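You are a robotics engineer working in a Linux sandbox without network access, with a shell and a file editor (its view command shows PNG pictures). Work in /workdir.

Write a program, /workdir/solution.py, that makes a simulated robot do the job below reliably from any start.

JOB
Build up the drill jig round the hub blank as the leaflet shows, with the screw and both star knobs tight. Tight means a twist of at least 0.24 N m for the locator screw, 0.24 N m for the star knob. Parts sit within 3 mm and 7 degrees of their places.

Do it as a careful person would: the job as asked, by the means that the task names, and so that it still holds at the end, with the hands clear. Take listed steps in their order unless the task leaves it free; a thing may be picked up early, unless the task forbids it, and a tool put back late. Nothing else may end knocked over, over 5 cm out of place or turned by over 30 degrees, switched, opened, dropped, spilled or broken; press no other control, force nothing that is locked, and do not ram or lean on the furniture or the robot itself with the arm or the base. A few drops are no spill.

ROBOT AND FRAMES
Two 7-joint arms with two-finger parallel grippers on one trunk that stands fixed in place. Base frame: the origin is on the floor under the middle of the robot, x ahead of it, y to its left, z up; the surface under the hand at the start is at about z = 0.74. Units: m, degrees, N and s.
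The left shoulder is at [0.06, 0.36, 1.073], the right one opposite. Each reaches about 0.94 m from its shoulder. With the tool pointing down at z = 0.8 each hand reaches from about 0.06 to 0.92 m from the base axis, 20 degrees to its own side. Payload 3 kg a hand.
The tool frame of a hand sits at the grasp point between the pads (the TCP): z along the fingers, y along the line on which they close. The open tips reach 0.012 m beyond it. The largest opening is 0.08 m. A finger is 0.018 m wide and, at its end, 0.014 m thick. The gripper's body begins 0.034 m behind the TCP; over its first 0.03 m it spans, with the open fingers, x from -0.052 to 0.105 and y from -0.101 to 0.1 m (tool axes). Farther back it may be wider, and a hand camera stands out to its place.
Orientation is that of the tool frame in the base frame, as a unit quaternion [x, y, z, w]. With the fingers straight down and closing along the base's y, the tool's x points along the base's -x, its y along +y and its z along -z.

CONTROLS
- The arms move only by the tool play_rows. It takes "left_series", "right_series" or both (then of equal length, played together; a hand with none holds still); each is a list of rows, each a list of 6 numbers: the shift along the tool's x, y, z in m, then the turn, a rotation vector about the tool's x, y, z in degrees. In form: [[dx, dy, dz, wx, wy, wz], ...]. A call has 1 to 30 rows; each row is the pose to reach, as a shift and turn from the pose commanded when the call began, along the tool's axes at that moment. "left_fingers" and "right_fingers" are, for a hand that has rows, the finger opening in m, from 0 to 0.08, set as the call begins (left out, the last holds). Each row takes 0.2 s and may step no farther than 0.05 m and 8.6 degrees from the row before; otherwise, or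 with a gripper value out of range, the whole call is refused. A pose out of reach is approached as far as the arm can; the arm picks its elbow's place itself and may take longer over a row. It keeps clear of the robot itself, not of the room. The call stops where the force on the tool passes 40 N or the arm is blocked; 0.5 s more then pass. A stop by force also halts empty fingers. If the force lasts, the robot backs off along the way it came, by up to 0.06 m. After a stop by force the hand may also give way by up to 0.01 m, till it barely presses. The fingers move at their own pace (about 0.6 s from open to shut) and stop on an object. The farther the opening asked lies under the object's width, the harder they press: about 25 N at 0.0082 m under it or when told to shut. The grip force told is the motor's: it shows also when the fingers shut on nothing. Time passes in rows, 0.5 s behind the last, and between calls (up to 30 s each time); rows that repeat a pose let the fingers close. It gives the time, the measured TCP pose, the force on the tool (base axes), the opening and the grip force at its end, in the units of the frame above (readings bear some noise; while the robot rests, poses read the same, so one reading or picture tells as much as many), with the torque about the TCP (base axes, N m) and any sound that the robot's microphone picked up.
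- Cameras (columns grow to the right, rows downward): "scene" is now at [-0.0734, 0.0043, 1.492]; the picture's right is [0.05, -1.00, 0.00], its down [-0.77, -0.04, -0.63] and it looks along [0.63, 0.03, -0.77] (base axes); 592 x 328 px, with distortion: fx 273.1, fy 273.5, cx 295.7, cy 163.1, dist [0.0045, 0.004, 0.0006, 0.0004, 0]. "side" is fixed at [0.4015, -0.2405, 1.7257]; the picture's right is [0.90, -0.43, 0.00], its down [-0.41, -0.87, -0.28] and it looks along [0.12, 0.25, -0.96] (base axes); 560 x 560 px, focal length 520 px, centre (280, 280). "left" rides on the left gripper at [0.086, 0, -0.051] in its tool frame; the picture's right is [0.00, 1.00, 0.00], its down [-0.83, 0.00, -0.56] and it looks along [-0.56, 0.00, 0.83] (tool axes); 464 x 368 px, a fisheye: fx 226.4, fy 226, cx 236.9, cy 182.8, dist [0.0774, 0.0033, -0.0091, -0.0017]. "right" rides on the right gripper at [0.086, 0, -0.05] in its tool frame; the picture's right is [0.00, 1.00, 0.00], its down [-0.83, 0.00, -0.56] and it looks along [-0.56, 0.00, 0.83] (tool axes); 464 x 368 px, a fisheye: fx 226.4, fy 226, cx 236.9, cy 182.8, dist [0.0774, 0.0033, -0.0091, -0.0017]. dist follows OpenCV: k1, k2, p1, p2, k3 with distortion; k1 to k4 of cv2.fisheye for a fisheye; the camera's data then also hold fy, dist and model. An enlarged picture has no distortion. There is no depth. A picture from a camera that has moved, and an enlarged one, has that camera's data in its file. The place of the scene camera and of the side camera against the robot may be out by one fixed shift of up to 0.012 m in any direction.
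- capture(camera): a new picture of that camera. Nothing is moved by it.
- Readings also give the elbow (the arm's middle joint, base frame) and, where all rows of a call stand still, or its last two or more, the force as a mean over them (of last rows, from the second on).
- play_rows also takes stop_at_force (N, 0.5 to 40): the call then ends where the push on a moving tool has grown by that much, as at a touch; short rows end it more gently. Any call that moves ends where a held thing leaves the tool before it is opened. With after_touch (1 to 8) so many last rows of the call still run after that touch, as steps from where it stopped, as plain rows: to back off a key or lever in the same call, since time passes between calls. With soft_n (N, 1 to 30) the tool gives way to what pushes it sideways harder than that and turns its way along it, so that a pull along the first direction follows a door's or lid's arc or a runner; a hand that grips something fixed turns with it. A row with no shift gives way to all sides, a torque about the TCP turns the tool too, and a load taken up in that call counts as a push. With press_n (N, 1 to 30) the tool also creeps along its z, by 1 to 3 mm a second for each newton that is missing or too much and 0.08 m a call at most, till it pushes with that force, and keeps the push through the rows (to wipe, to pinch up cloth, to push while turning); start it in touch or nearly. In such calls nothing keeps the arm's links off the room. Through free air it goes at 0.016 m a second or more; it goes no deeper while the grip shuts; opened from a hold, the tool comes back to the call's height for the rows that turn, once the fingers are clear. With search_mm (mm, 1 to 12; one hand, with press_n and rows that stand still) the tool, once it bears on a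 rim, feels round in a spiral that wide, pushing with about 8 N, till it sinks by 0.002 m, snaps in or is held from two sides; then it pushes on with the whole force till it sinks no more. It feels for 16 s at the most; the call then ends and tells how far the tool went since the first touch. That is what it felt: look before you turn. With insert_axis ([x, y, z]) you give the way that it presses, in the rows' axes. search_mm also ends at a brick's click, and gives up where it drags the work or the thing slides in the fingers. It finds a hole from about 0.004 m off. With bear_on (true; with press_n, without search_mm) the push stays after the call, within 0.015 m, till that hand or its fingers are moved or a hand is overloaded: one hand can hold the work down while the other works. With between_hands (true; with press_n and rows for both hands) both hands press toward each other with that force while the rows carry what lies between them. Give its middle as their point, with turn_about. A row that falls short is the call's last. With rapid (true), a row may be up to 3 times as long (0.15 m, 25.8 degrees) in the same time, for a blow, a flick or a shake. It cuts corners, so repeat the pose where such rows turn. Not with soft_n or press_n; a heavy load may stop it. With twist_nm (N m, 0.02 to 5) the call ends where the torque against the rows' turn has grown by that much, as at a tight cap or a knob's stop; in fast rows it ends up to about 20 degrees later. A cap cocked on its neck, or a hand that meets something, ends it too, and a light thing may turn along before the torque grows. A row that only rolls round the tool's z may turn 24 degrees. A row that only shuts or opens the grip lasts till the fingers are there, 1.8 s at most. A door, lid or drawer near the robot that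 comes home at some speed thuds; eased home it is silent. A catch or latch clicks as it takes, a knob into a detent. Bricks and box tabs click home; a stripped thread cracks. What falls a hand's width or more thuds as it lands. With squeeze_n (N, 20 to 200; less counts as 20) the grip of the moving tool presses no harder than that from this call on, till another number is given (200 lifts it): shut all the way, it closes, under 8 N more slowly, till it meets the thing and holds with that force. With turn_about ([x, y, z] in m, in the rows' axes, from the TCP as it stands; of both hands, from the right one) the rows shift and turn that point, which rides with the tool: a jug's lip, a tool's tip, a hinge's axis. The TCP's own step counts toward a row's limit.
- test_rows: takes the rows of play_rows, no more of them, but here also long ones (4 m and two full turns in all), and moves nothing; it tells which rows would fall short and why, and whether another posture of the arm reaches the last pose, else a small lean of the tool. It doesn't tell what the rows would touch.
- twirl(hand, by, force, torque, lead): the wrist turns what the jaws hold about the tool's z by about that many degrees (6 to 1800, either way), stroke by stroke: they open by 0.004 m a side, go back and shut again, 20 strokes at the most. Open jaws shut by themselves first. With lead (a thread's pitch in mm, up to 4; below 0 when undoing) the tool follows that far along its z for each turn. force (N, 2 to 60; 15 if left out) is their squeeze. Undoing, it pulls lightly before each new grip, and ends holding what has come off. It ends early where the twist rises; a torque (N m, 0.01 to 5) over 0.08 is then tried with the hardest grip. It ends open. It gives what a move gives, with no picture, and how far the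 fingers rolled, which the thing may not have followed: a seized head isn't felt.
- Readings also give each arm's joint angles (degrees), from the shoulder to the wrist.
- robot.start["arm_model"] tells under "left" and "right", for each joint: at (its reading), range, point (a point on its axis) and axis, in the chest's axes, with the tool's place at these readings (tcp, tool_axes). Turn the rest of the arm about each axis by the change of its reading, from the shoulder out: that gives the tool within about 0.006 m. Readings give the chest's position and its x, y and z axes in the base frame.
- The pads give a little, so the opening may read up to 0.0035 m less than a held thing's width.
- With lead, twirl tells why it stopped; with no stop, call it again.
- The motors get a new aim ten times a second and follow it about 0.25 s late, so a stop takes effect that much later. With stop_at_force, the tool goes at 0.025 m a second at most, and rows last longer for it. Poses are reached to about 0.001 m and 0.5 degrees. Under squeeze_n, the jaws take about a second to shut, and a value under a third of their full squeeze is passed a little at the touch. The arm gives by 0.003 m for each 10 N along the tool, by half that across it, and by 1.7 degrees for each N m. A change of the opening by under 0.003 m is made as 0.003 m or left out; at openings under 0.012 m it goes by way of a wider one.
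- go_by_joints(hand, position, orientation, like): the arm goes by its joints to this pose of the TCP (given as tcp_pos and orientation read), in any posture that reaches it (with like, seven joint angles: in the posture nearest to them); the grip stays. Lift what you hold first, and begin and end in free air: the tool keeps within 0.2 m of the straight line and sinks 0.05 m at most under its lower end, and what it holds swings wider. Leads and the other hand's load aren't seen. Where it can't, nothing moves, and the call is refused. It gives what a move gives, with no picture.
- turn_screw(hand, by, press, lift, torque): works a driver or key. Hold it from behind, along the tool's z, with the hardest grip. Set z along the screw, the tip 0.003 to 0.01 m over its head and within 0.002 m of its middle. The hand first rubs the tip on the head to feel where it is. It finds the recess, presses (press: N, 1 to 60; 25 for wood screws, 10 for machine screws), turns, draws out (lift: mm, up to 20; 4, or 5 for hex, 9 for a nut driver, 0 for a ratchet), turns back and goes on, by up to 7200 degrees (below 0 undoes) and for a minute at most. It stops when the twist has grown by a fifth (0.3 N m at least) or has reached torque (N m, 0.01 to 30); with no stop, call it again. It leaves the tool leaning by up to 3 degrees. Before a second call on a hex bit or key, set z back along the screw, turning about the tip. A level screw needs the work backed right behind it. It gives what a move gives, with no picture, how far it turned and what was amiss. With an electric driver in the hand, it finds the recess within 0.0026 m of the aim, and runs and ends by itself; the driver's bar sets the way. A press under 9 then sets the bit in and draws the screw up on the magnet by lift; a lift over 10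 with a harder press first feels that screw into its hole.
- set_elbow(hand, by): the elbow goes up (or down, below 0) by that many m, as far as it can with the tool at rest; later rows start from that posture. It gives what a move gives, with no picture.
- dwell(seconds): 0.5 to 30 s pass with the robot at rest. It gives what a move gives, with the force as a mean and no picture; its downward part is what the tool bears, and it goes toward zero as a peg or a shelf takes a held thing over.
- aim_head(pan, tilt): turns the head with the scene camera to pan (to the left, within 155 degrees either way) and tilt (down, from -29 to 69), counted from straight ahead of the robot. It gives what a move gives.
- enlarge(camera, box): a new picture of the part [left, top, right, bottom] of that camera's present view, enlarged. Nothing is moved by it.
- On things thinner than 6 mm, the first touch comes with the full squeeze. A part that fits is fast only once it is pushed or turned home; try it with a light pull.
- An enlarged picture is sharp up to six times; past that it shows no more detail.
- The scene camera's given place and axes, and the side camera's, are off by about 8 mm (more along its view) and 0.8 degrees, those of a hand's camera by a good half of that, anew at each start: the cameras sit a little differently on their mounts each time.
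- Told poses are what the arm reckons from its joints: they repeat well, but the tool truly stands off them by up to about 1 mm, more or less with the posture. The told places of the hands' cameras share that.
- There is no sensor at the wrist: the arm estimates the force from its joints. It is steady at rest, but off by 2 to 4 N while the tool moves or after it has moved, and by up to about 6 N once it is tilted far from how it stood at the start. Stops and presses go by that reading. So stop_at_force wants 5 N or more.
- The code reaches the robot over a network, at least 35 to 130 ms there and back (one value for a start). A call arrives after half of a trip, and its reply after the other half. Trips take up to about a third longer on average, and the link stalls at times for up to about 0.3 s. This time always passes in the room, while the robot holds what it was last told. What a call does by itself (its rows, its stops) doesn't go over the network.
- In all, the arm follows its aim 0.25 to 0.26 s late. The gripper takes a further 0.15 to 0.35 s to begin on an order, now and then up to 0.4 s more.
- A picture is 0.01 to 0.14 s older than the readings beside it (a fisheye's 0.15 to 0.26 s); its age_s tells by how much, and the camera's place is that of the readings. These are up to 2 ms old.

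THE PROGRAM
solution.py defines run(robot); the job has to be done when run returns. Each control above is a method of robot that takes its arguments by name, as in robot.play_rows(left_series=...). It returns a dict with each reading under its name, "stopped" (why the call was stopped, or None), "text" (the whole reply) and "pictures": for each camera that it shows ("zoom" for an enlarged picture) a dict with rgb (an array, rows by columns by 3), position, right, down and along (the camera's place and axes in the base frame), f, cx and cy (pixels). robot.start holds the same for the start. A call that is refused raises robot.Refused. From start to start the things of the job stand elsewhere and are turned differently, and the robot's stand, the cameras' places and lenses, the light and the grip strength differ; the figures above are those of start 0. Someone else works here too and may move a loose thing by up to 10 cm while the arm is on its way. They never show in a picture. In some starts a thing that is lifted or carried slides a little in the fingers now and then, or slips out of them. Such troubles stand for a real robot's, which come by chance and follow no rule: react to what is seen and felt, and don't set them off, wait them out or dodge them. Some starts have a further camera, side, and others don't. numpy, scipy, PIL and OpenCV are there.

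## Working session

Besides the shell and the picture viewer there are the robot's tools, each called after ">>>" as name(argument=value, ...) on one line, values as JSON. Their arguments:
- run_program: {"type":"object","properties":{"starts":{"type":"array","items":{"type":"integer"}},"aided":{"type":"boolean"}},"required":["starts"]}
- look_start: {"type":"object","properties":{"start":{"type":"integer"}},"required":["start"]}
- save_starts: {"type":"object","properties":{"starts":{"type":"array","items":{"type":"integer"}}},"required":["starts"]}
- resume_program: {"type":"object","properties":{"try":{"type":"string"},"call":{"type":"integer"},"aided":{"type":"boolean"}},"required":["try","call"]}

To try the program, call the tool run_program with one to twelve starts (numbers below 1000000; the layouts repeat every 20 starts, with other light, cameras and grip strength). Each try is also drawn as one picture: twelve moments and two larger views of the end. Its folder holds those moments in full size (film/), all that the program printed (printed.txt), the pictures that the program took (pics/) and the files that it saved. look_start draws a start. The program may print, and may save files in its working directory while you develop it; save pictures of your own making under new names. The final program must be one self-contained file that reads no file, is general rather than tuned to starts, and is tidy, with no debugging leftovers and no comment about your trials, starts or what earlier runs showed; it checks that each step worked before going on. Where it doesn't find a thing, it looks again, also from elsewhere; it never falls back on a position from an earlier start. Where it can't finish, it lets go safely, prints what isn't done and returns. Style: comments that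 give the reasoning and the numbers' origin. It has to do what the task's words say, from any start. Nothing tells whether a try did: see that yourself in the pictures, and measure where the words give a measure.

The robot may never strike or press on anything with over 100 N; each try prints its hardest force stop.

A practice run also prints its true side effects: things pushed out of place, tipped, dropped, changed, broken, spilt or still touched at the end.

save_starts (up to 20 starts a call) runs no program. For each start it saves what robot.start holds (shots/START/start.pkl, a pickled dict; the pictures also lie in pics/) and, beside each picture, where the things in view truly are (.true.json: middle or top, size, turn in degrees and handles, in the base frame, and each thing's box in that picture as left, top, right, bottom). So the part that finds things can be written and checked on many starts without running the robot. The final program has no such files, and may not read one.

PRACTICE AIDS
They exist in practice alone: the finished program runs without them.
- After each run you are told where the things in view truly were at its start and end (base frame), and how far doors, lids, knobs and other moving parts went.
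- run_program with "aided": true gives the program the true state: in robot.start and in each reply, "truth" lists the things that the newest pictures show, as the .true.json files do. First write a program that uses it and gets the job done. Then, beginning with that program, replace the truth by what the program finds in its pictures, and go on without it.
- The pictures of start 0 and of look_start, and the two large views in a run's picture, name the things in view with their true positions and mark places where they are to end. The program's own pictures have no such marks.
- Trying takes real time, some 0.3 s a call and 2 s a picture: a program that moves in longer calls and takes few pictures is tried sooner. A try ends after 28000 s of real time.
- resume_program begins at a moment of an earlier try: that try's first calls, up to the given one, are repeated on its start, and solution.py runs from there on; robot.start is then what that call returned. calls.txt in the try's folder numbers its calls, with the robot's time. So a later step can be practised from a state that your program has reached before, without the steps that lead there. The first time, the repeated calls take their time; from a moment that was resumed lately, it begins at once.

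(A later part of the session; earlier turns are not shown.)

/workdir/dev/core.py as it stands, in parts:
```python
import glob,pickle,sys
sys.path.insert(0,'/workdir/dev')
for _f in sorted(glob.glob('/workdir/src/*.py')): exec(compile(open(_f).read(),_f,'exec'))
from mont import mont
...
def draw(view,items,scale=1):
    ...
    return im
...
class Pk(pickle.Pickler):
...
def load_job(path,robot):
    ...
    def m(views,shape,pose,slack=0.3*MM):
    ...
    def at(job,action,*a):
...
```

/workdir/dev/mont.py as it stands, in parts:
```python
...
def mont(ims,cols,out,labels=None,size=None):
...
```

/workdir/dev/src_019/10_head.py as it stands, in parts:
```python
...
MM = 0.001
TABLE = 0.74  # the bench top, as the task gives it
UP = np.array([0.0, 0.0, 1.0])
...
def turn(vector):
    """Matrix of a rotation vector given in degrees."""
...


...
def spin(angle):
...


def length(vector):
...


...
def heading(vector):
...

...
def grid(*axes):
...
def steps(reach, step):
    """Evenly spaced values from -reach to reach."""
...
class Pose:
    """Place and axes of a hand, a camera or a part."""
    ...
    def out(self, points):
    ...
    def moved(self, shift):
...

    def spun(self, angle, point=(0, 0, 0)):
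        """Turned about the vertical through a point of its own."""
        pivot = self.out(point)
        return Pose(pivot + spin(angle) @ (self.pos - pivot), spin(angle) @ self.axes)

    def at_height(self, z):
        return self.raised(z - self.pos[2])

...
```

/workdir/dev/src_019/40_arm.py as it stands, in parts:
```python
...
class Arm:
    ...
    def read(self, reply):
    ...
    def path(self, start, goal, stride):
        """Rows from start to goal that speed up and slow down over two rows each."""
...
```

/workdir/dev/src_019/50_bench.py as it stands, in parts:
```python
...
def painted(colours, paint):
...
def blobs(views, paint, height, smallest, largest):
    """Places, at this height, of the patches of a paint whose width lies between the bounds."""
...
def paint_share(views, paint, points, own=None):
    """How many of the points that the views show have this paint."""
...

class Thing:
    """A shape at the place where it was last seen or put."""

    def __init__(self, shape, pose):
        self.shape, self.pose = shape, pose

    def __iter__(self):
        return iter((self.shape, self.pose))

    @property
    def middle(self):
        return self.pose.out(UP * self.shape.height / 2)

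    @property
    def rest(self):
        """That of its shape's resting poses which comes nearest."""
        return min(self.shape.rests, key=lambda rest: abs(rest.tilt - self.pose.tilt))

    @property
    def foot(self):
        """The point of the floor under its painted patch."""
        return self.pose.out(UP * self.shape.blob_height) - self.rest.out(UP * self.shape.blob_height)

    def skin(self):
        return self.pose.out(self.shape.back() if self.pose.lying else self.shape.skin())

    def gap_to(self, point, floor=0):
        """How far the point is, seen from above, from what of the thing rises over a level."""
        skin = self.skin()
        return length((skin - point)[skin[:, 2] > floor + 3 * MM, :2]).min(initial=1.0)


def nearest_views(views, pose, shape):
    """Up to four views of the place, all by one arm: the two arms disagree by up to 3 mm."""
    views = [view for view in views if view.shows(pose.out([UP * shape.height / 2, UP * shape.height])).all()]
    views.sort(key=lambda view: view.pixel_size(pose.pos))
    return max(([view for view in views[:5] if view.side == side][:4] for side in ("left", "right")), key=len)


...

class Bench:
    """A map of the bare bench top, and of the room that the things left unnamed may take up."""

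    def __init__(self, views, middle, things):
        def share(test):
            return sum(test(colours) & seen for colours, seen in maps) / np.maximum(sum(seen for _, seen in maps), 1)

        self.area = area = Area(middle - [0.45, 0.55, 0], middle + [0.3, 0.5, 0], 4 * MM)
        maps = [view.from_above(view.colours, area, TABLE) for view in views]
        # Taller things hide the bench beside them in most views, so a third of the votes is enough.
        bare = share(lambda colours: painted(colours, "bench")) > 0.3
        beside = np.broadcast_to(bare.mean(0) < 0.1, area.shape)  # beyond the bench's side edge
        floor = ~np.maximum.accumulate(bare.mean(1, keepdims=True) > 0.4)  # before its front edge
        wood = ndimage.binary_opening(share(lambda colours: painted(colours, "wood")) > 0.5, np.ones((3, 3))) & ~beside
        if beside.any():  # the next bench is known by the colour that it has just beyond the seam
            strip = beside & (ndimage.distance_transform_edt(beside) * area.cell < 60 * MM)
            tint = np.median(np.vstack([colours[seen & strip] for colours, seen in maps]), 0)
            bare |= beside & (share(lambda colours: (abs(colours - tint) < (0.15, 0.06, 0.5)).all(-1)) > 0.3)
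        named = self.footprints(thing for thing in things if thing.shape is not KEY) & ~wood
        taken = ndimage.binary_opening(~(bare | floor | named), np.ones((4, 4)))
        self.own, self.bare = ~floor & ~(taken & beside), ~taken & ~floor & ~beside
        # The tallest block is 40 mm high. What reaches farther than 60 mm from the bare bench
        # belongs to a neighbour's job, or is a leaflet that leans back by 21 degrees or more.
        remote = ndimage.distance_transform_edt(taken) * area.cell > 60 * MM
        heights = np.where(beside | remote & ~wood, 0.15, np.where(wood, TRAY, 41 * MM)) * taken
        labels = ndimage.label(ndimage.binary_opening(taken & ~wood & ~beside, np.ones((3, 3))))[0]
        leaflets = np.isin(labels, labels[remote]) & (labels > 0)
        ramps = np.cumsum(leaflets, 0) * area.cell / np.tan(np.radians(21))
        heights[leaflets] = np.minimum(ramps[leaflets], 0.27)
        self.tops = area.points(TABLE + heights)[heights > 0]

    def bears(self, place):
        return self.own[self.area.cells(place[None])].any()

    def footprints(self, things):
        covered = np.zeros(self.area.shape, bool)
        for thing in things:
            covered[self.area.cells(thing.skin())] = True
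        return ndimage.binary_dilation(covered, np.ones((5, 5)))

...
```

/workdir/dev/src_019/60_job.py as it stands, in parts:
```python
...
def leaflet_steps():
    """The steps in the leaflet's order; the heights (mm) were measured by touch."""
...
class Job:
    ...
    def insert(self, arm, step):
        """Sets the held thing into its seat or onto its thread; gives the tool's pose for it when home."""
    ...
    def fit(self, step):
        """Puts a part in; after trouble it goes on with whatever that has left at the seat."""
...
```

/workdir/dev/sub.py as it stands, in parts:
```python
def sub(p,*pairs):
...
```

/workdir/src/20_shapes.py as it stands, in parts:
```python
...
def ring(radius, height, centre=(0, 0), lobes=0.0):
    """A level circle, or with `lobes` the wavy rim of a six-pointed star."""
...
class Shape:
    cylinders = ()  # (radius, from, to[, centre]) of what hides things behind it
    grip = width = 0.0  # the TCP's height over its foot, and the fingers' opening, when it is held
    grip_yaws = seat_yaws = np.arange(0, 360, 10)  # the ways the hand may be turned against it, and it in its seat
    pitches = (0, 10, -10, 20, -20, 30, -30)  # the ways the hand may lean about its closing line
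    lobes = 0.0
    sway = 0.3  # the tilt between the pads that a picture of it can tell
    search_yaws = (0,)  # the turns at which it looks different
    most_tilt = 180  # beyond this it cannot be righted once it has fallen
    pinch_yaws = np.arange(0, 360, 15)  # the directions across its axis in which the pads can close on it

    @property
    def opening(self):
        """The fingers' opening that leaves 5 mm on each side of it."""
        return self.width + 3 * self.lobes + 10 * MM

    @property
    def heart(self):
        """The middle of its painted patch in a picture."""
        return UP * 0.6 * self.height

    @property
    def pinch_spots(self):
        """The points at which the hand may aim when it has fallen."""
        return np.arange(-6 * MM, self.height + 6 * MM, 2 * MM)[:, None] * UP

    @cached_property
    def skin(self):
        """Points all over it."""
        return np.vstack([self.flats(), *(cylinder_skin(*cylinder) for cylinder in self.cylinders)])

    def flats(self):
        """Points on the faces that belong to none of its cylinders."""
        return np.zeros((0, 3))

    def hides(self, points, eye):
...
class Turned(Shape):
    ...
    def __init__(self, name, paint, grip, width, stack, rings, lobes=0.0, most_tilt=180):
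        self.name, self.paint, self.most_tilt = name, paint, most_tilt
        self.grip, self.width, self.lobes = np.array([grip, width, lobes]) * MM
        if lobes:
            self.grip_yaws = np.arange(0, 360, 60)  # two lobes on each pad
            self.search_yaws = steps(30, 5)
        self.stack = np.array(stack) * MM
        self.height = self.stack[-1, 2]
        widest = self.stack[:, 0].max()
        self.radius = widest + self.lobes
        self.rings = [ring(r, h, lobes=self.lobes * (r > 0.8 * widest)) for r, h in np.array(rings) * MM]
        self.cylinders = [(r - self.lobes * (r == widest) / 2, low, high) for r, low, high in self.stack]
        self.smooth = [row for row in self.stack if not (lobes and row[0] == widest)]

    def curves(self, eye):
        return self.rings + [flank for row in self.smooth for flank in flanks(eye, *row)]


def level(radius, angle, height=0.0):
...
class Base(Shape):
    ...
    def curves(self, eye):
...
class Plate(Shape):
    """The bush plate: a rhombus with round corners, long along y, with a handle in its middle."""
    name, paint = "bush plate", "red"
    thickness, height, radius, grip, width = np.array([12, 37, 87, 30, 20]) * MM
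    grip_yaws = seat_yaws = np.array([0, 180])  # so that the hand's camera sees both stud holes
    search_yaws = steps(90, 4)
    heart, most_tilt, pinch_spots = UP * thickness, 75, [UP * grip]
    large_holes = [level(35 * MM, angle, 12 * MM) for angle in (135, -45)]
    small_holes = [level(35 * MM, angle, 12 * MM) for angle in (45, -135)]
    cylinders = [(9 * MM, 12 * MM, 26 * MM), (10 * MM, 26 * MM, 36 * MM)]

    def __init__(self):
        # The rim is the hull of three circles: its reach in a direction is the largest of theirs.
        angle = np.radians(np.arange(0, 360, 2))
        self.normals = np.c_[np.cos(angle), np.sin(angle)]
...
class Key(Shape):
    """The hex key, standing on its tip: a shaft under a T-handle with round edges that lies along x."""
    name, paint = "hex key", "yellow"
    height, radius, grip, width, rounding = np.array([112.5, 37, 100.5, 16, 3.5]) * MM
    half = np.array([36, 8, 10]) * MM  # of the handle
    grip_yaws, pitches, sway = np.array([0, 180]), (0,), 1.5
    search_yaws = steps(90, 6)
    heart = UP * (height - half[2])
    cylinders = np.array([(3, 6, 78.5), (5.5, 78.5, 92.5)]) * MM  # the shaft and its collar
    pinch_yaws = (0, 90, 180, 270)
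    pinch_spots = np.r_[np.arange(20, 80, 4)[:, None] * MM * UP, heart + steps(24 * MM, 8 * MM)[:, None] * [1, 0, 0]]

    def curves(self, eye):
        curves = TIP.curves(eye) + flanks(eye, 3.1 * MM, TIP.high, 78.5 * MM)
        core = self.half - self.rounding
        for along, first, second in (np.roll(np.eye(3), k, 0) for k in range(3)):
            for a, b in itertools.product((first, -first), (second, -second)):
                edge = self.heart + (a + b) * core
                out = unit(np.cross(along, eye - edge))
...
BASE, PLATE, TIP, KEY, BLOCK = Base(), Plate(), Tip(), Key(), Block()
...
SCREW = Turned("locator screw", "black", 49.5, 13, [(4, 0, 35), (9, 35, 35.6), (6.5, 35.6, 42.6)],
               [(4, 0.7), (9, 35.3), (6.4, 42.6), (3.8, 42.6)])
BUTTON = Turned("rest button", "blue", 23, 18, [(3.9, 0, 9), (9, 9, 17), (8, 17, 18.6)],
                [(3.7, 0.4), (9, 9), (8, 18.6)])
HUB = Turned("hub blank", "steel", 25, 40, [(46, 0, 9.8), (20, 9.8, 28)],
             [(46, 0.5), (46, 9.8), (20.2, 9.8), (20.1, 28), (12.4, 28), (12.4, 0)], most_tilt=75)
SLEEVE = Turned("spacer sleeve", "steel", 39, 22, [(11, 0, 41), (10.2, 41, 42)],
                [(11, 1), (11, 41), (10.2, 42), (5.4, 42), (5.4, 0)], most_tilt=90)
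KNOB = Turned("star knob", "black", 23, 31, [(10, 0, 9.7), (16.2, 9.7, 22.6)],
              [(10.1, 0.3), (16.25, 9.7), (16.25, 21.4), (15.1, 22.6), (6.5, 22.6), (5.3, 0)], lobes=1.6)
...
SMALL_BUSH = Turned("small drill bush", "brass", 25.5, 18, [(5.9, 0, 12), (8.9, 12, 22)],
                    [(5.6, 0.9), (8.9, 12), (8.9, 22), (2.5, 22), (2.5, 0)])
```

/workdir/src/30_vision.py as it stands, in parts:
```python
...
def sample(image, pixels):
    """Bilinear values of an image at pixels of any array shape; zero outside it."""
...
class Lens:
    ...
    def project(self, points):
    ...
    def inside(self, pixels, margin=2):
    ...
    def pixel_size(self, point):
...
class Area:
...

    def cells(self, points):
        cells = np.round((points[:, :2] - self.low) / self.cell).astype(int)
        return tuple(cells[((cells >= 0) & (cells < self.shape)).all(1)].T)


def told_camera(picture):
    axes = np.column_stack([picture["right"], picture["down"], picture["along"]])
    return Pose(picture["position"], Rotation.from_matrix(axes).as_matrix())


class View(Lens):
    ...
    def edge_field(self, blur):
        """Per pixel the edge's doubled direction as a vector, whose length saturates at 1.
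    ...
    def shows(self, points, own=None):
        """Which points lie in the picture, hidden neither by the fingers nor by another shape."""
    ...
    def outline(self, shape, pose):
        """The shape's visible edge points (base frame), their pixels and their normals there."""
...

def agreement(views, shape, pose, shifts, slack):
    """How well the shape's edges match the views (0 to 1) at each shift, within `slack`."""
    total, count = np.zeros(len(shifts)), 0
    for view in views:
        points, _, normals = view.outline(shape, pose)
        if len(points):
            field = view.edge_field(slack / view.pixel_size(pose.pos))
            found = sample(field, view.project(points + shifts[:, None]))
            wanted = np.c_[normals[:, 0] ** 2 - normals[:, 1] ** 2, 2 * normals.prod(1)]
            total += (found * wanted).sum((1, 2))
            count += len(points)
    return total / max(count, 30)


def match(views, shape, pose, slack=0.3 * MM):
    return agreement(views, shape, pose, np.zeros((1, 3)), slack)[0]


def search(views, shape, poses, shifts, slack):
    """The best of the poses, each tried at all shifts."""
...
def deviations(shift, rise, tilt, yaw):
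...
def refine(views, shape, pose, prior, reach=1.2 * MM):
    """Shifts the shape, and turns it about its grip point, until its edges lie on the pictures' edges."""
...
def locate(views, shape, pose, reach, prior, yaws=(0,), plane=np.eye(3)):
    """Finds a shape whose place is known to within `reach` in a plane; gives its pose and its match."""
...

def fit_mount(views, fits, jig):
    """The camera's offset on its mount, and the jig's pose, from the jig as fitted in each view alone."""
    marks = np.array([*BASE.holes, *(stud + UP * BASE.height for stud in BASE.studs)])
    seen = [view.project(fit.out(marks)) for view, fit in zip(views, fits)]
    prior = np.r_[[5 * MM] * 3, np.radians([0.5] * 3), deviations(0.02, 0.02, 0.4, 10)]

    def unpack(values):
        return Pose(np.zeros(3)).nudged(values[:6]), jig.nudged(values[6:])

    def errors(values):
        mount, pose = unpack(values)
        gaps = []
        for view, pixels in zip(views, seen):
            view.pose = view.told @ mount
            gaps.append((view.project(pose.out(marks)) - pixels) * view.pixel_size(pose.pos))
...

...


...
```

```bash
cd /workdir && cat > /tmp/e.py <<'E'
import sys,re; sys.path.insert(0,'/workdir/dev')
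from sub import sub
def between(P,a,b,new):
    s=open(P).read(); i=s.index(a); j=s.index(b,i) if b else len(s); open(P,'w').write(s[:i]+new+s[j:])
H,S,V,B=['/workdir/src/'+n for n in('10_head.py','20_shapes.py','30_vision.py','50_bench.py')]
between(H,'    def spun(self','    def at_height','''    def turned(self, vector, point):
        """Turned by a rotation vector about a point of its own."""
        pivot = self.out(point)
        return Pose(pivot + turn(vector) @ (self.pos - pivot), turn(vector) @ self.axes)

    def spun(self, angle, point=(0, 0, 0)):
        return self.turned(UP * angle, point)

''')
between(H,'\n    @property\n    def lying',None,'\n\n')
sub(S,('''    pinch_yaws = np.arange(0, 360, 15)  # the directions across its axis in which the pads can close on it
''','''    rolls = (0,)  # the turns about its axis that a search for it has to start from once it has fallen
'''),
('''    @cached_property
    def skin(self):''','''    def pinch_yaws(self, up):
        """The directions across its axis in which pads can close on it; `up` is the vertical in its frame."""
        return heading(up) + np.arange(0, 360, 15)

    @cached_property
    def skin(self):'''),
("            self.search_yaws = steps(30, 5)\n","            self.search_yaws, self.rolls = steps(30, 5), (0, 30)\n"),
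("    search_yaws = steps(90, 4)\n","    search_yaws, rolls = steps(90, 4), np.arange(0, 180, 8)\n"),
("    search_yaws = steps(90, 6)\n","    search_yaws, rolls = steps(90, 6), np.arange(0, 180, 20)\n"),
("    pinch_yaws = (0, 90, 180, 270)\n",""),
("    def curves(self, eye):\n        curves = TIP","    def pinch_yaws(self, up):\n        return 0, 90, 180, 270\n\n    def curves(self, eye):\n        curves = TIP"))
between(V,'def agreement(','def match(','''def agreement(views, shape, pose, shifts, slack):
    """How well the shape's edges match the views (0 to 1) at each shift, within `slack`."""
    total, count = np.zeros(len(shifts)), 0
    for view in views:
        points, _, normals = view.outline(shape, pose)
        if len(points):
            stride = 1 + min(len(shifts) // 200, len(points) // 50)  # a wide search makes do with fewer points
            field = view.edge_field(slack / view.pixel_size(pose.pos))
            found = sample(field, view.project(points[::stride] + shifts[:, None]))
            wanted = np.c_[normals[:, 0] ** 2 - normals[:, 1] ** 2, 2 * normals.prod(1)][::stride]
            total += np.einsum("spk,pk->s", found, wanted) * len(points) / len(wanted)
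            count += len(points)
    return total / max(count, 30)


''')
sub(V,('def fit_mount(','''def attitudes(shape):
    """The ways in which a fallen shape may be turned, with its axis in directions 15 degrees apart."""
    for tilt in range(0, shape.most_tilt + 1, 15):
        count = max(round(24 * np.sin(np.radians(tilt))), 1)
        for angle, roll in itertools.product(np.arange(count) * 360 / count, shape.rolls):
            yield turn(level(tilt, angle)) @ spin(roll)


def tumble(views, shape, places, slack):
    """Fits of a shape that may be turned anyhow, with its heart near one of the places, as (match, pose)."""
    middle, around = places.mean(0), grid(*[(-1, 0, 1)] * 3)
    poses = [Pose(middle - axes @ shape.heart, axes) for axes in attitudes(shape)]
    scores = np.array([agreement(views, shape, pose, places - middle, slack) for pose in poses])
    for which in np.argsort(-scores.max(1))[:16]:
        pose = poses[which].moved(places[scores[which].argmax()] - middle)
        for scale in (1, 0.7, 0.5, 0.35):
            turned = [pose.turned(8 * scale * way, shape.heart) for way in around[length(around) <= 1]]
            pose = search(views, shape, turned, around * slack * scale, slack * scale)
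        pose = refine(views, shape, pose, deviations(3 * MM, 3 * MM, 6, 6))
        yield match(views, shape, pose, 0.7 * MM), pose


def fit_mount('''))
between(B,'class Thing:','def nearest_views','''class Thing:
    """A shape at the place where it was last seen or put."""

    def __init__(self, shape, pose):
        self.shape, self.pose = shape, pose

    def __iter__(self):
        return iter((self.shape, self.pose))

    @property
    def middle(self):
        return self.pose.out(UP * self.shape.height / 2)

    @property
    def upright(self):
        return self.pose.tilt < 1

    def skin(self):
        return self.pose.out(self.shape.skin)

    def gap_to(self, point):
        """How far the point is from it, seen from above."""
        return length((self.skin() - point)[:, :2]).min()


''')
between(B,'def nearest_views','class Bench:','''def nearest_views(views, points):
    """Up to four views of the points, all by one arm: the two arms disagree by up to 3 mm."""
    views = sorted((view for view in views if view.shows(points).all()), key=lambda view: view.pixel_size(points[0]))
    return max(([view for view in views[:5] if view.side == side][:4] for side in ("left", "right")), key=len)


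def likeness(views, part):
    """How well a part matches the views, in its edges and its paint."""
    colour = min(paint_share(views, part.shape.paint, part.skin(), part.shape) / 0.6, 1)
    return match(views, *part, 0.7 * MM) * colour


def sightings(views, shape, wanted):
    """Where the shape seems to stand upright, as (likeness, Thing)."""
    for floor, ground in ((TABLE, "bench"), (TABLE + 5 * MM, "wood")):  # in the tray's holes, or on card
        for place in blobs(views, shape.paint, floor + shape.heart[2], 0.8 * shape.radius, 4.5 * shape.radius):
            pose = Pose(place - shape.heart)
            seeing = nearest_views(views, pose.out([UP * shape.height / 2, UP * shape.height]))
            # The leaflet's drawings look like parts, but they have no such floor round them.
            around = pose.out(ring(shape.radius + 8 * MM, 0)[0])
            if seeing and wanted(pose.pos) and paint_share(seeing, ground, around) > 0.15:
                pose = locate(seeing, shape, pose, 12 * MM, deviations(5 * MM, 2 * MM, 0.01, 10), shape.search_yaws)[0]
                yield likeness(seeing, Thing(shape, pose)), Thing(shape, pose)


def identify(views, missing, known, inside):
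    """Finds those of the missing shapes that stand upright: the best sightings that no other thing explains."""
    def vacant(place):
        return inside(place) and all(thing.gap_to(place) > 6 * MM for thing in [*known, *found])

    found, missing = [], list(missing)
    for large in (True, False):  # large things go first, since their bores and knobs look like small parts
        options = [option for shape in dict.fromkeys(missing) if (shape.radius > 30 * MM) == large
                   for option in sightings(views, shape, vacant)]
        for score, thing in sorted(options, key=lambda option: -option[0]):
            if score > 0.5 and thing.shape in missing and vacant(thing.pose.pos):
                found.append(thing)
                missing.remove(thing.shape)
    return found


def guesses(views, shape, bench, known):
    """The likeliest poses of a thing that may lie anyhow and on anything, best first.

    It is sought in the room over the known things, where most views show its paint.
    """
    places = np.stack([bench.area.points(TABLE + height) for height in np.arange(4, 120, 4) * MM])
    votes = looks = 0
    for view in views:
        pixels = view.project(places)
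        votes = votes + sample(painted(view.colours, shape.paint).astype(np.float32), pixels)[..., 0]
        looks = looks + view.inside(pixels)
    cells = shape.radius / bench.area.cell
    share = ndimage.gaussian_filter(votes / np.maximum(looks, 2), (0, cells / 2.5, cells / 2.5))
    share *= bench.own & (places[..., 2] > bench.relief(known) - 6 * MM)
    likely = (share > 0.3) & (share > 0.85 * ndimage.maximum_filter(share, int(cells) + 2))
    labels, count = ndimage.label(likely, np.ones((3, 3, 3)))
    options = []
    for label in range(1, count + 1):
        clump = places[labels == label][::max(int(cells / 3), 1)]
        seeing = nearest_views(views, clump.mean(0, keepdims=True))
        if len(seeing) > 1:
            parts = [Thing(shape, pose) for _, pose in tumble(seeing, shape, clump, max(shape.radius / 16, 2 * MM))]
            options += [(likeness(seeing, part), part) for part in parts]
    options.sort(key=lambda option: -option[0])
    while options and options[0][0] > 0.2:
        best = options[0][1]
        yield best
        options = [option for option in options if length(option[1].middle - best.middle) > 8 * MM]


''')
sub(B,('''        self.tops = area.points(TABLE + heights)[heights > 0]
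''','''        self.heights, self.tops = heights, area.points(TABLE + heights)[heights > 0]
'''),
('''    def footprints(self, things):
        covered = np.zeros(self.area.shape, bool)
        for thing in things:
            covered[self.area.cells(thing.skin())] = True
''','''    def relief(self, things):
        """The level of what is uppermost in each cell."""
        levels = TABLE + self.heights
        for skin in (thing.skin() for thing in things):
            np.maximum.at(levels, self.area.cells(skin), skin[:, 2])
        return levels

    def footprints(self, things):
        covered = np.zeros(self.area.shape, bool)
        for thing in things:
            covered[self.area.cells(thing.skin())] = True
'''),
("return self.own[self.area.cells(place[None])].any()","return self.own[self.area.cells(place)]"))
between(V,'    def cells(self, points):','\n\ndef told_camera','''    def cells(self, points):
        cells = np.round((points[..., :2] - self.low) / self.cell).astype(int)
        return tuple(np.clip(cells, 0, np.subtract(self.shape, 1)).T)
''')
E
python3 /tmp/e.py; ls runs/020_*/survey*; cat > dev/tg.py <<'E'
exec(open('/workdir/dev/core.py').read())
import time,os
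def first_job(run):
    f=sorted(glob.glob(f'/workdir/runs/{run}/state/*.pkl'))
    for p in f:
        job=load_job(p,None)
        if job.bench: return job
def test(run,k,shapes,ndone,tag):
    job=first_job(run); sv=sorted(glob.glob(f'/workdir/runs/{run}/survey*.pkl'))
    V0=[unpack(d) for d in pickle.load(open(sv[0],'rb'))]
    bench=Bench(V0,job.base.pose.pos,job.done[:1]+job.loose)
    V=[unpack(d) for d in pickle.load(open(sv[k],'rb'))]
    done=job.steps[:ndone]
    for v in V: v.blockers=done[1:]
    missing=[KEY]+[s.shape for s in leaflet_steps()[ndone:]]
    found=identify(V,missing,done,job.on_bench)
    found=[p for p in found if any(o.shape is p.shape and length(o.middle-p.middle)<4*MM for o in job.loose)]
    for p in found: missing.remove(p.shape)
    print(run,k,'missing',[s.name for s in missing])
    ims=[];labs=[]
    for shape in sorted(missing,key=lambda s:-s.radius):
        if shapes and shape not in shapes: continue
        t=time.time(); G=list(itertools.islice(guesses(V,shape,bench,done+found),3))
        for g in G[:2]:
            vs=nearest_views(V,g.middle[None]) or V[:1]; sc=likeness(vs,g)
            print('  ',shape.name,g.middle.round(3),round(g.pose.tilt),round(sc,2),f'{time.time()-t:.0f}s',flush=True)
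            v=vs[0]; im=draw(v,[g],3); u=(v.project(g.middle)*3).astype(int); h=int(3*(max(shape.radius,shape.height/2)+25*MM)/v.pixel_size(g.middle))
            ims.append(cv2.resize(im[max(u[1]-h,0):u[1]+h,max(u[0]-h,0):u[0]+h],(300,300),interpolation=cv2.INTER_AREA)); labs.append(f'{run[-3:]} {shape.name} {sc:.2f}')
        if G: found.append(G[0])
    pickle.dump((ims,labs),open(f'/tmp/tg_{tag}_{run}_{k}.pkl','wb'))
if __name__=='__main__':
    for a in sys.argv[2:]:
        run,k,n=a.split(':'); test(run,int(k),None,int(n),sys.argv[1])
E
cat > dev/tgm.py <<'E'
import glob,pickle,sys
sys.path.insert(0,'/workdir/dev')
from mont import mont
I=[];L=[]
for f in sorted(glob.glob(f'/tmp/tg_{sys.argv[1]}_*.pkl')):
    i,l=pickle.load(open(f,'rb')); I+=i; L+=l
mont(I,6,'/tmp/m.png',L,None)
E
(timeout 570 python3 dev/tg.py a 020_start501:-1:2 020_start513:-1:2 > /tmp/c1.txt 2>&1 &  timeout 570 python3 dev/tg.py a 020_start508:-1:2 020_start519:-1:2 > /tmp/c2.txt 2>&1; wait); cat /tmp/c1.txt /tmp/c2.txt
```

```text
runs/020_start501/survey064.pkl
runs/020_start501/survey084.pkl
runs/020_start501/survey086.pkl
runs/020_start501/survey089.pkl
runs/020_start501/survey099.pkl
runs/020_start501/survey102.pkl
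runs/020_start501/survey103.pkl
runs/020_start508/survey016.pkl
runs/020_start508/survey036.pkl
runs/020_start508/survey039.pkl
runs/020_start508/survey042.pkl
runs/020_start508/survey045.pkl
runs/020_start508/survey048.pkl
runs/020_start508/survey051.pkl
runs/020_start513/survey026.pkl
runs/020_start513/survey046.pkl
runs/020_start513/survey050.pkl
runs/020_start513/survey053.pkl
runs/020_start513/survey056.pkl
runs/020_start519/survey014.pkl
runs/020_start519/survey034.pkl
runs/020_start519/survey037.pkl
runs/020_start519/survey040.pkl
runs/020_start519/survey043.pkl
runs/020_start519/survey046.pkl
runs/020_start519/survey049.pkl
020_start501 -1 missing ['hex key', 'locator screw', 'hub blank', 'spacer sleeve', 'spacer sleeve', 'bush plate']
   bush plate [0.521 0.166 0.759] 1 0.9 42s
   bush plate [ 0.873 -0.094  0.797] 61 0.62 42s
   hub blank [0.967 0.24  0.77 ] 84 0.46 133s
   hub blank [0.874 0.365 0.79 ] 56 0.46 133s
   hex key [ 0.657 -0.061  0.769] 91 0.56 12s
   hex key [ 0.658 -0.062  0.761] 84 0.51 12s
020_start508 -1 missing ['hex key', 'locator screw', 'hub blank', 'bush plate', 'star knob']
   bush plate [ 0.463 -0.029  0.786] 37 0.89 40s
   bush plate [ 0.73  -0.118  0.78 ] 81 0.63 40s
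   hub blank [ 0.71  -0.214  0.781] 91 0.33 88s
   hub blank [0.701 0.045 0.754] 54 0.34 88s
   hex key [ 0.364 -0.062  0.754] 95 0.51 16s
   hex key [ 0.365 -0.062  0.745] 84 0.61 16s
   star knob [ 0.336 -0.149  0.753] 4 0.75 319s
   star knob [ 0.386 -0.022  0.753] 2 0.74 319s
```

```bash
cd /workdir && cat > /tmp/a.py <<'E'
__name__='x'
exec(open('/workdir/dev/tg.py').read())
ims=[];labs=[]
for run,shapes in (('020_start501',(HUB,SLEEVE,SCREW)),('020_start508',(HUB,KNOB,PLATE)),('020_start513',(HUB,BUTTON,KEY)),('020_start519',(HUB,SLEEVE,SMALL_BUSH))):
    job=first_job(run); sv=sorted(glob.glob(f'/workdir/runs/{run}/survey*.pkl'))
    V0=[unpack(d) for d in pickle.load(open(sv[0],'rb'))]
    bench=Bench(V0,job.base.pose.pos,job.done[:1]+job.loose)
    views=[unpack(d) for d in pickle.load(open(sv[-1],'rb'))]
    for shape in shapes:
        places = np.stack([bench.area.points(TABLE + height) for height in np.arange(4, 120, 4) * MM])
        votes = looks = 0
        for view in views:
            pixels = view.project(places)
            votes = votes + sample(painted(view.colours, shape.paint).astype(np.float32), pixels)[..., 0]
            looks = looks + view.inside(pixels)
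        cells = shape.radius / bench.area.cell
        share = ndimage.gaussian_filter(votes / np.maximum(looks, 2), (0, cells / 2.5, cells / 2.5))
        share *= bench.own & (places[..., 2] > bench.relief(job.steps[:2]) - 6 * MM)
        likely = (share > 0.3) & (share > 0.85 * ndimage.maximum_filter(share, int(cells) + 2))
        im=np.stack([share.max(0)*255]*3,-1).clip(0,255).astype(np.uint8); im[likely.any(0),2]=0
        ims.append(cv2.resize(im[::-1,::-1],None,fx=2,fy=2,interpolation=cv2.INTER_NEAREST)); labs.append(f'{run[-3:]} {shape.name} {ndimage.label(likely,np.ones((3,3,3)))[1]} {likely.sum()}')
mont(ims,3,'/tmp/m.png',labs,None)
E
python3 /tmp/a.py
```

```text
(no output)
```

View /tmp/m.png

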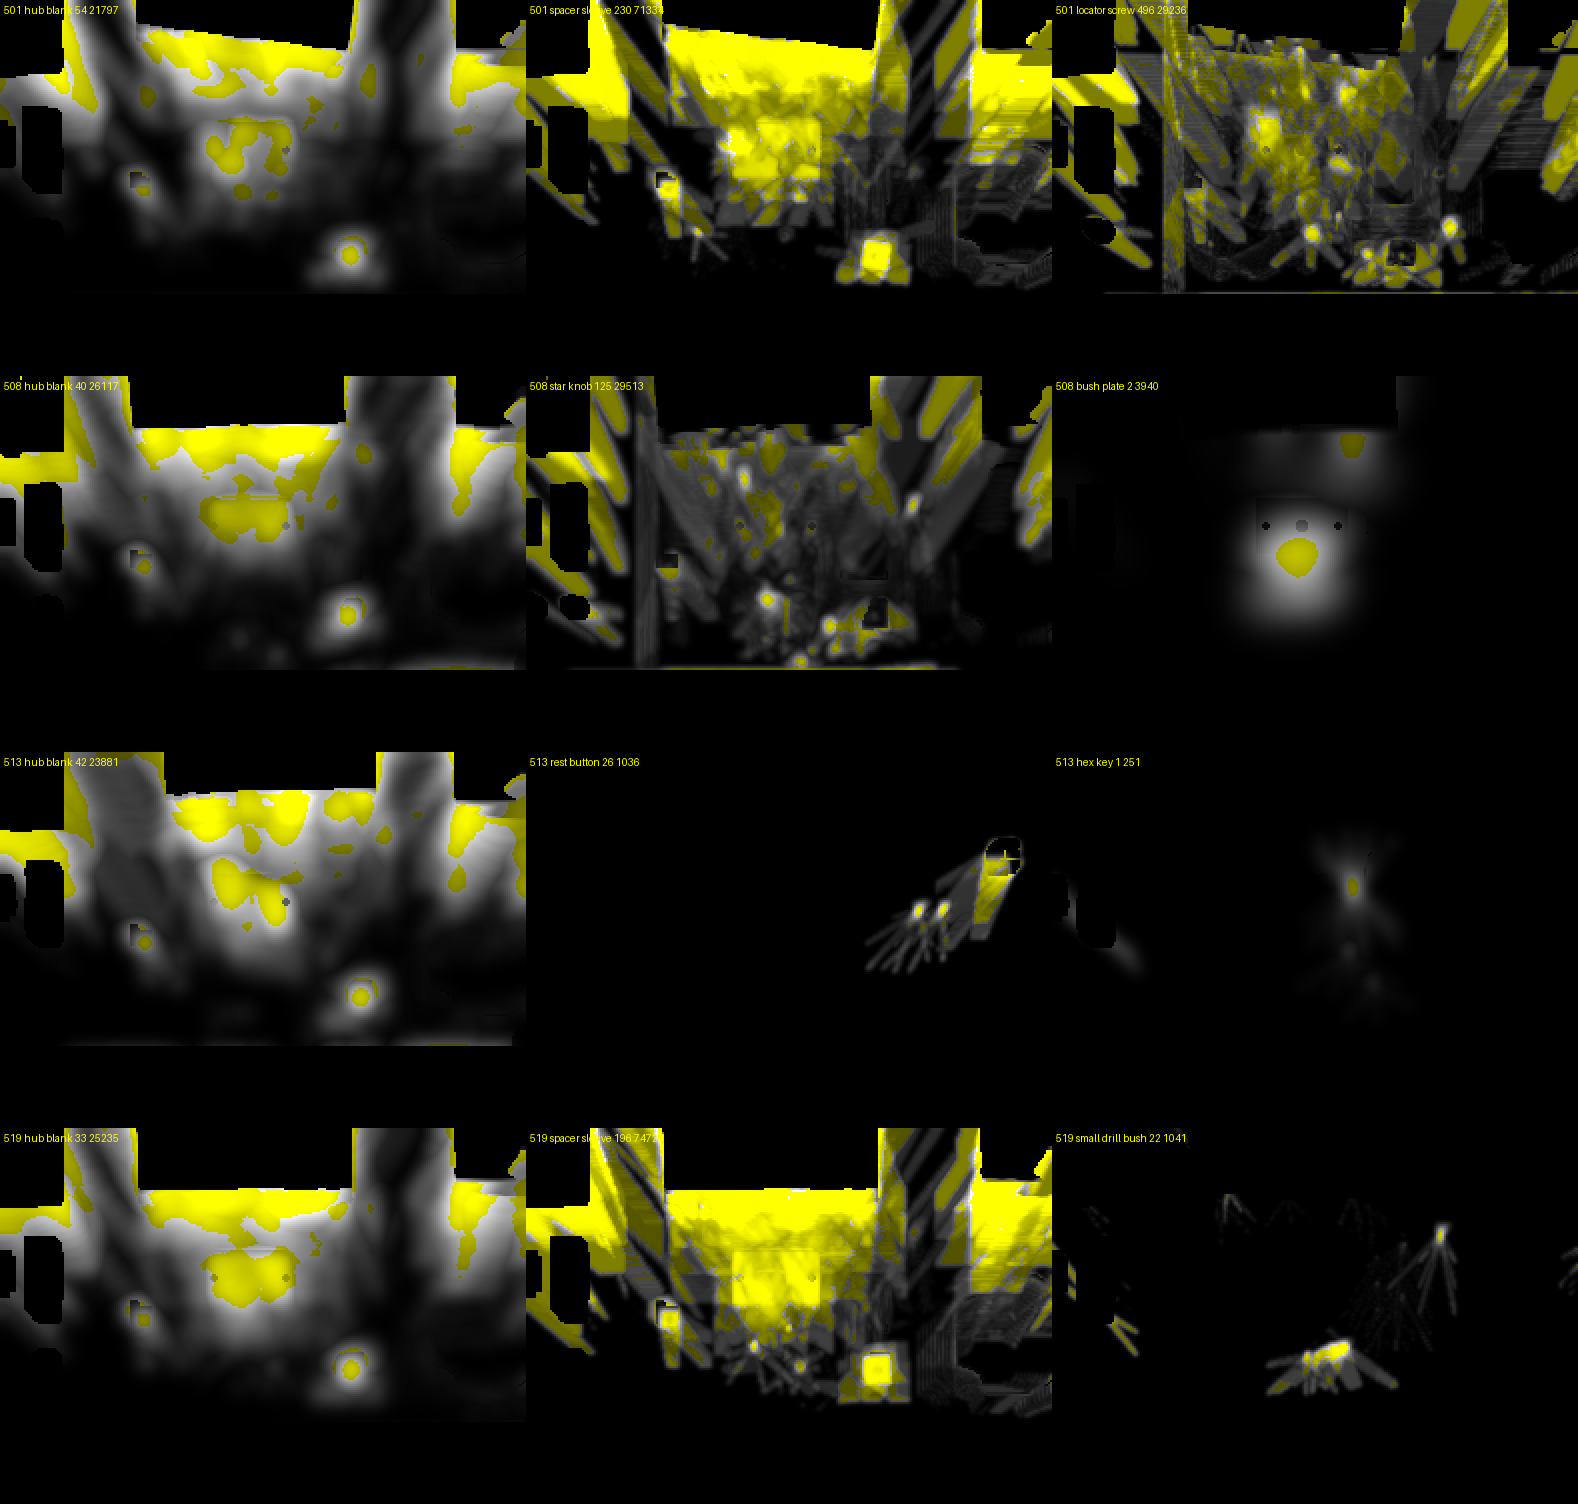

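```bash
cd /workdir && cat > dev/ed.py <<'E'
import sys,re; sys.path.insert(0,'/workdir/dev')
from sub import sub
def between(P,a,b,new):
    s=open(P).read(); i=s.index(a); j=s.index(b,i) if b else len(s); open(P,'w').write(s[:i]+new+s[j:])
H,S,V,A,B,J=['/workdir/src/'+n for n in('10_head.py','20_shapes.py','30_vision.py','40_arm.py','50_bench.py','60_job.py')]
E
cat > /tmp/e.py <<'E'
exec(open('/workdir/dev/ed.py').read())
between(B,'def guesses(','class Bench:','''def likely_places(views, shape, bench, known):
    """Where a fallen thing's heart may be: close over the known things, where many views show its paint."""
    places = np.stack([bench.area.points(TABLE + height) for height in np.arange(4, 120, 4) * MM])
    votes = looks = 0
    for view in views:
        pixels = view.project(places)
        votes = votes + sample(painted(view.colours, shape.paint).astype(np.float32), pixels)[..., 0]
        looks = looks + view.inside(pixels)
    cells, relief = shape.radius / bench.area.cell, bench.relief(known)
    share = ndimage.gaussian_filter(votes / np.maximum(looks, 2), (0, cells / 2.5, cells / 2.5))
    ceiling = ndimage.maximum_filter(relief * bench.own, int(2 * cells)) + max(shape.heart[2] + 6 * MM, shape.radius)
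    share *= bench.own & (relief - 6 * MM < places[..., 2]) & (places[..., 2] < ceiling)
    # By itself a thing makes a peak in the share; on something of its own paint it makes none.
    return places[(share > 0.6) | (share > 0.3) & (share > 0.85 * ndimage.maximum_filter(share, int(cells) + 2))]


def guesses(views, shape, places, hint):
    """Poses of a thing that may lie anyhow: good matches from the hint outwards, then the best of the rest."""
    doubtful = []
    while len(places):
        nearest = places[length((places - hint)[:, :2]).argmin()]
        near = length((places - nearest)[:, :2]) < 30 * MM + shape.radius
        clump, places = places[near][::max(int(shape.radius / (12 * MM)), 1)], places[~near]
        seeing = nearest_views(views, clump.mean(0, keepdims=True))
        if len(seeing) > 1:
            score, part = max(((likeness(seeing, Thing(shape, pose)), Thing(shape, pose)) for pose in
                               tumble(seeing, shape, clump, max(shape.radius / 16, 2 * MM))), key=lambda fit: fit[0])
            if score > 0.5:
                yield part
            elif score > 0.2:
                doubtful.append((score, part))
    yield from (part for _, part in sorted(doubtful, key=lambda fit: -fit[0]))


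''')
sub(V,("        yield match(views, shape, pose, 0.7 * MM), pose\n","        yield pose\n"),
("        pose = refine(views, shape, pose, deviations(3 * MM, 3 * MM, 6, 6))\n        yield pose","        yield refine(views, shape, pose, deviations(3 * MM, 3 * MM, 6, 6))"),
('"""Fits of a shape that may be turned anyhow, with its heart near one of the places, as (match, pose)."""','"""The ten likeliest poses of a shape that may be turned anyhow, with its heart near one of the places."""'),("[:16]:","[:10]:"))
sub(B,("        self.own, self.bare = ~floor & ~(taken & beside), ~taken & ~floor & ~beside\n",""),
("        self.heights, self.tops","        self.own, self.bare = ~floor & ~leaflets & ~(taken & beside), ~taken & ~floor & ~beside\n        self.heights, self.tops"))
sub('/workdir/dev/tg.py',("guesses(V,shape,bench,done+found),3))","guesses(V,shape,likely_places(V,shape,bench,done+found),hint(shape)),2))"),
("    ims=[];labs=[]\n","    ims=[];labs=[]\n    hint=lambda shape: job.base.pose.pos\n"),("<4*MM","<6*MM"),
("        if G: found.append(G[0])","        if G: found.append(max(G,key=lambda g:likeness(nearest_views(V,g.middle[None]) or V[:1],g)))"))
E
python3 /tmp/e.py; rm -f /tmp/tg_a*; export OMP_NUM_THREADS=1 OPENBLAS_NUM_THREADS=1; (timeout 570 python3 dev/tg.py a 020_start501:-1:2 020_start513:-1:2 > /tmp/c1.txt 2>&1 &  timeout 570 python3 dev/tg.py a 020_start508:-1:2 020_start519:-1:2 > /tmp/c2.txt 2>&1; wait); cat /tmp/c1.txt /tmp/c2.txt
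```

```text
020_start501 -1 missing ['hex key', 'locator screw', 'hub blank', 'spacer sleeve', 'spacer sleeve', 'bush plate']
   bush plate [ 0.841 -0.093  0.812] 63 -0.05 37s
   bush plate [0.521 0.166 0.759] 1 0.9 37s
   hub blank [ 0.881 -0.396  0.79 ] 80 0.39 38s
   hub blank [ 0.877 -0.396  0.788] 80 0.38 38s
   hex key [ 0.657 -0.061  0.769] 91 0.56 11s
   spacer sleeve [ 0.8   -0.515  0.812] 79 0.55 141s
   spacer sleeve [0.721 0.008 0.752] 69 0.48 141s
   spacer sleeve [0.721 0.008 0.752] 69 0.48 140s
   spacer sleeve [ 0.813 -0.52   0.825] 78 0.45 140s
   locator screw [0.815 0.005 0.747] 37 0.55 73s
   locator screw [ 0.472 -0.123  0.771] 154 0.51 73s
020_start513 -1 missing ['hex key', 'locator screw', 'rest button', 'hub blank', 'spacer sleeve', 'bush plate']
   bush plate [0.457 0.119 0.776] 1 0.91 40s
   bush plate [ 0.702 -0.099  0.821] 68 0.61 40s
   hub blank [0.582 0.108 0.773] 1 0.62 9s
   hub blank [0.582 0.108 0.772] 1 0.61 9s
   hex key [0.566 0.002 0.777] 91 0.4 12s
020_start508 -1 missing ['hex key', 'locator screw', 'hub blank', 'bush plate', 'star knob']
   bush plate [ 0.463 -0.029  0.786] 37 0.89 45s
   bush plate [ 0.704 -0.157  0.81 ] 69 0.01 45s
   hub blank [ 0.745 -0.449  0.774] 79 0.39 37s
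   hub blank [ 0.709 -0.443  0.803] 79 0.44 37s
   hex key [ 0.364 -0.062  0.754] 95 0.51 14s
   star knob [ 0.386 -0.022  0.753] 2 0.74 41s
   star knob [ 0.336 -0.149  0.753] 4 0.75 41s
   locator screw [0.64  0.025 0.747] 36 0.51 33s
   locator screw [0.661 0.068 0.762] 1 0.63 33s
020_start519 -1 missing ['hex key', 'locator screw', 'hub blank', 'spacer sleeve', 'spacer sleeve', 'bush plate', 'small drill bush']
   bush plate [0.538 0.036 0.777] 8 0.94 33s
   bush plate [ 0.777 -0.061  0.816] 64 0.5 33s
   hub blank [0.635 0.086 0.791] 24 0.64 53s
   hub blank [0.778 0.488 0.761] 58 0.3 53s
   hex key [ 0.467 -0.01   0.785] 147 0.39 11s
   spacer sleeve [0.463 0.01  0.76 ] 8 0.55 67s
   spacer sleeve [0.547 0.275 0.77 ] 79 0.51 67s
   spacer sleeve [0.463 0.009 0.761] 10 0.52 67s
   spacer sleeve [0.547 0.275 0.77 ] 79 0.51 67s
```

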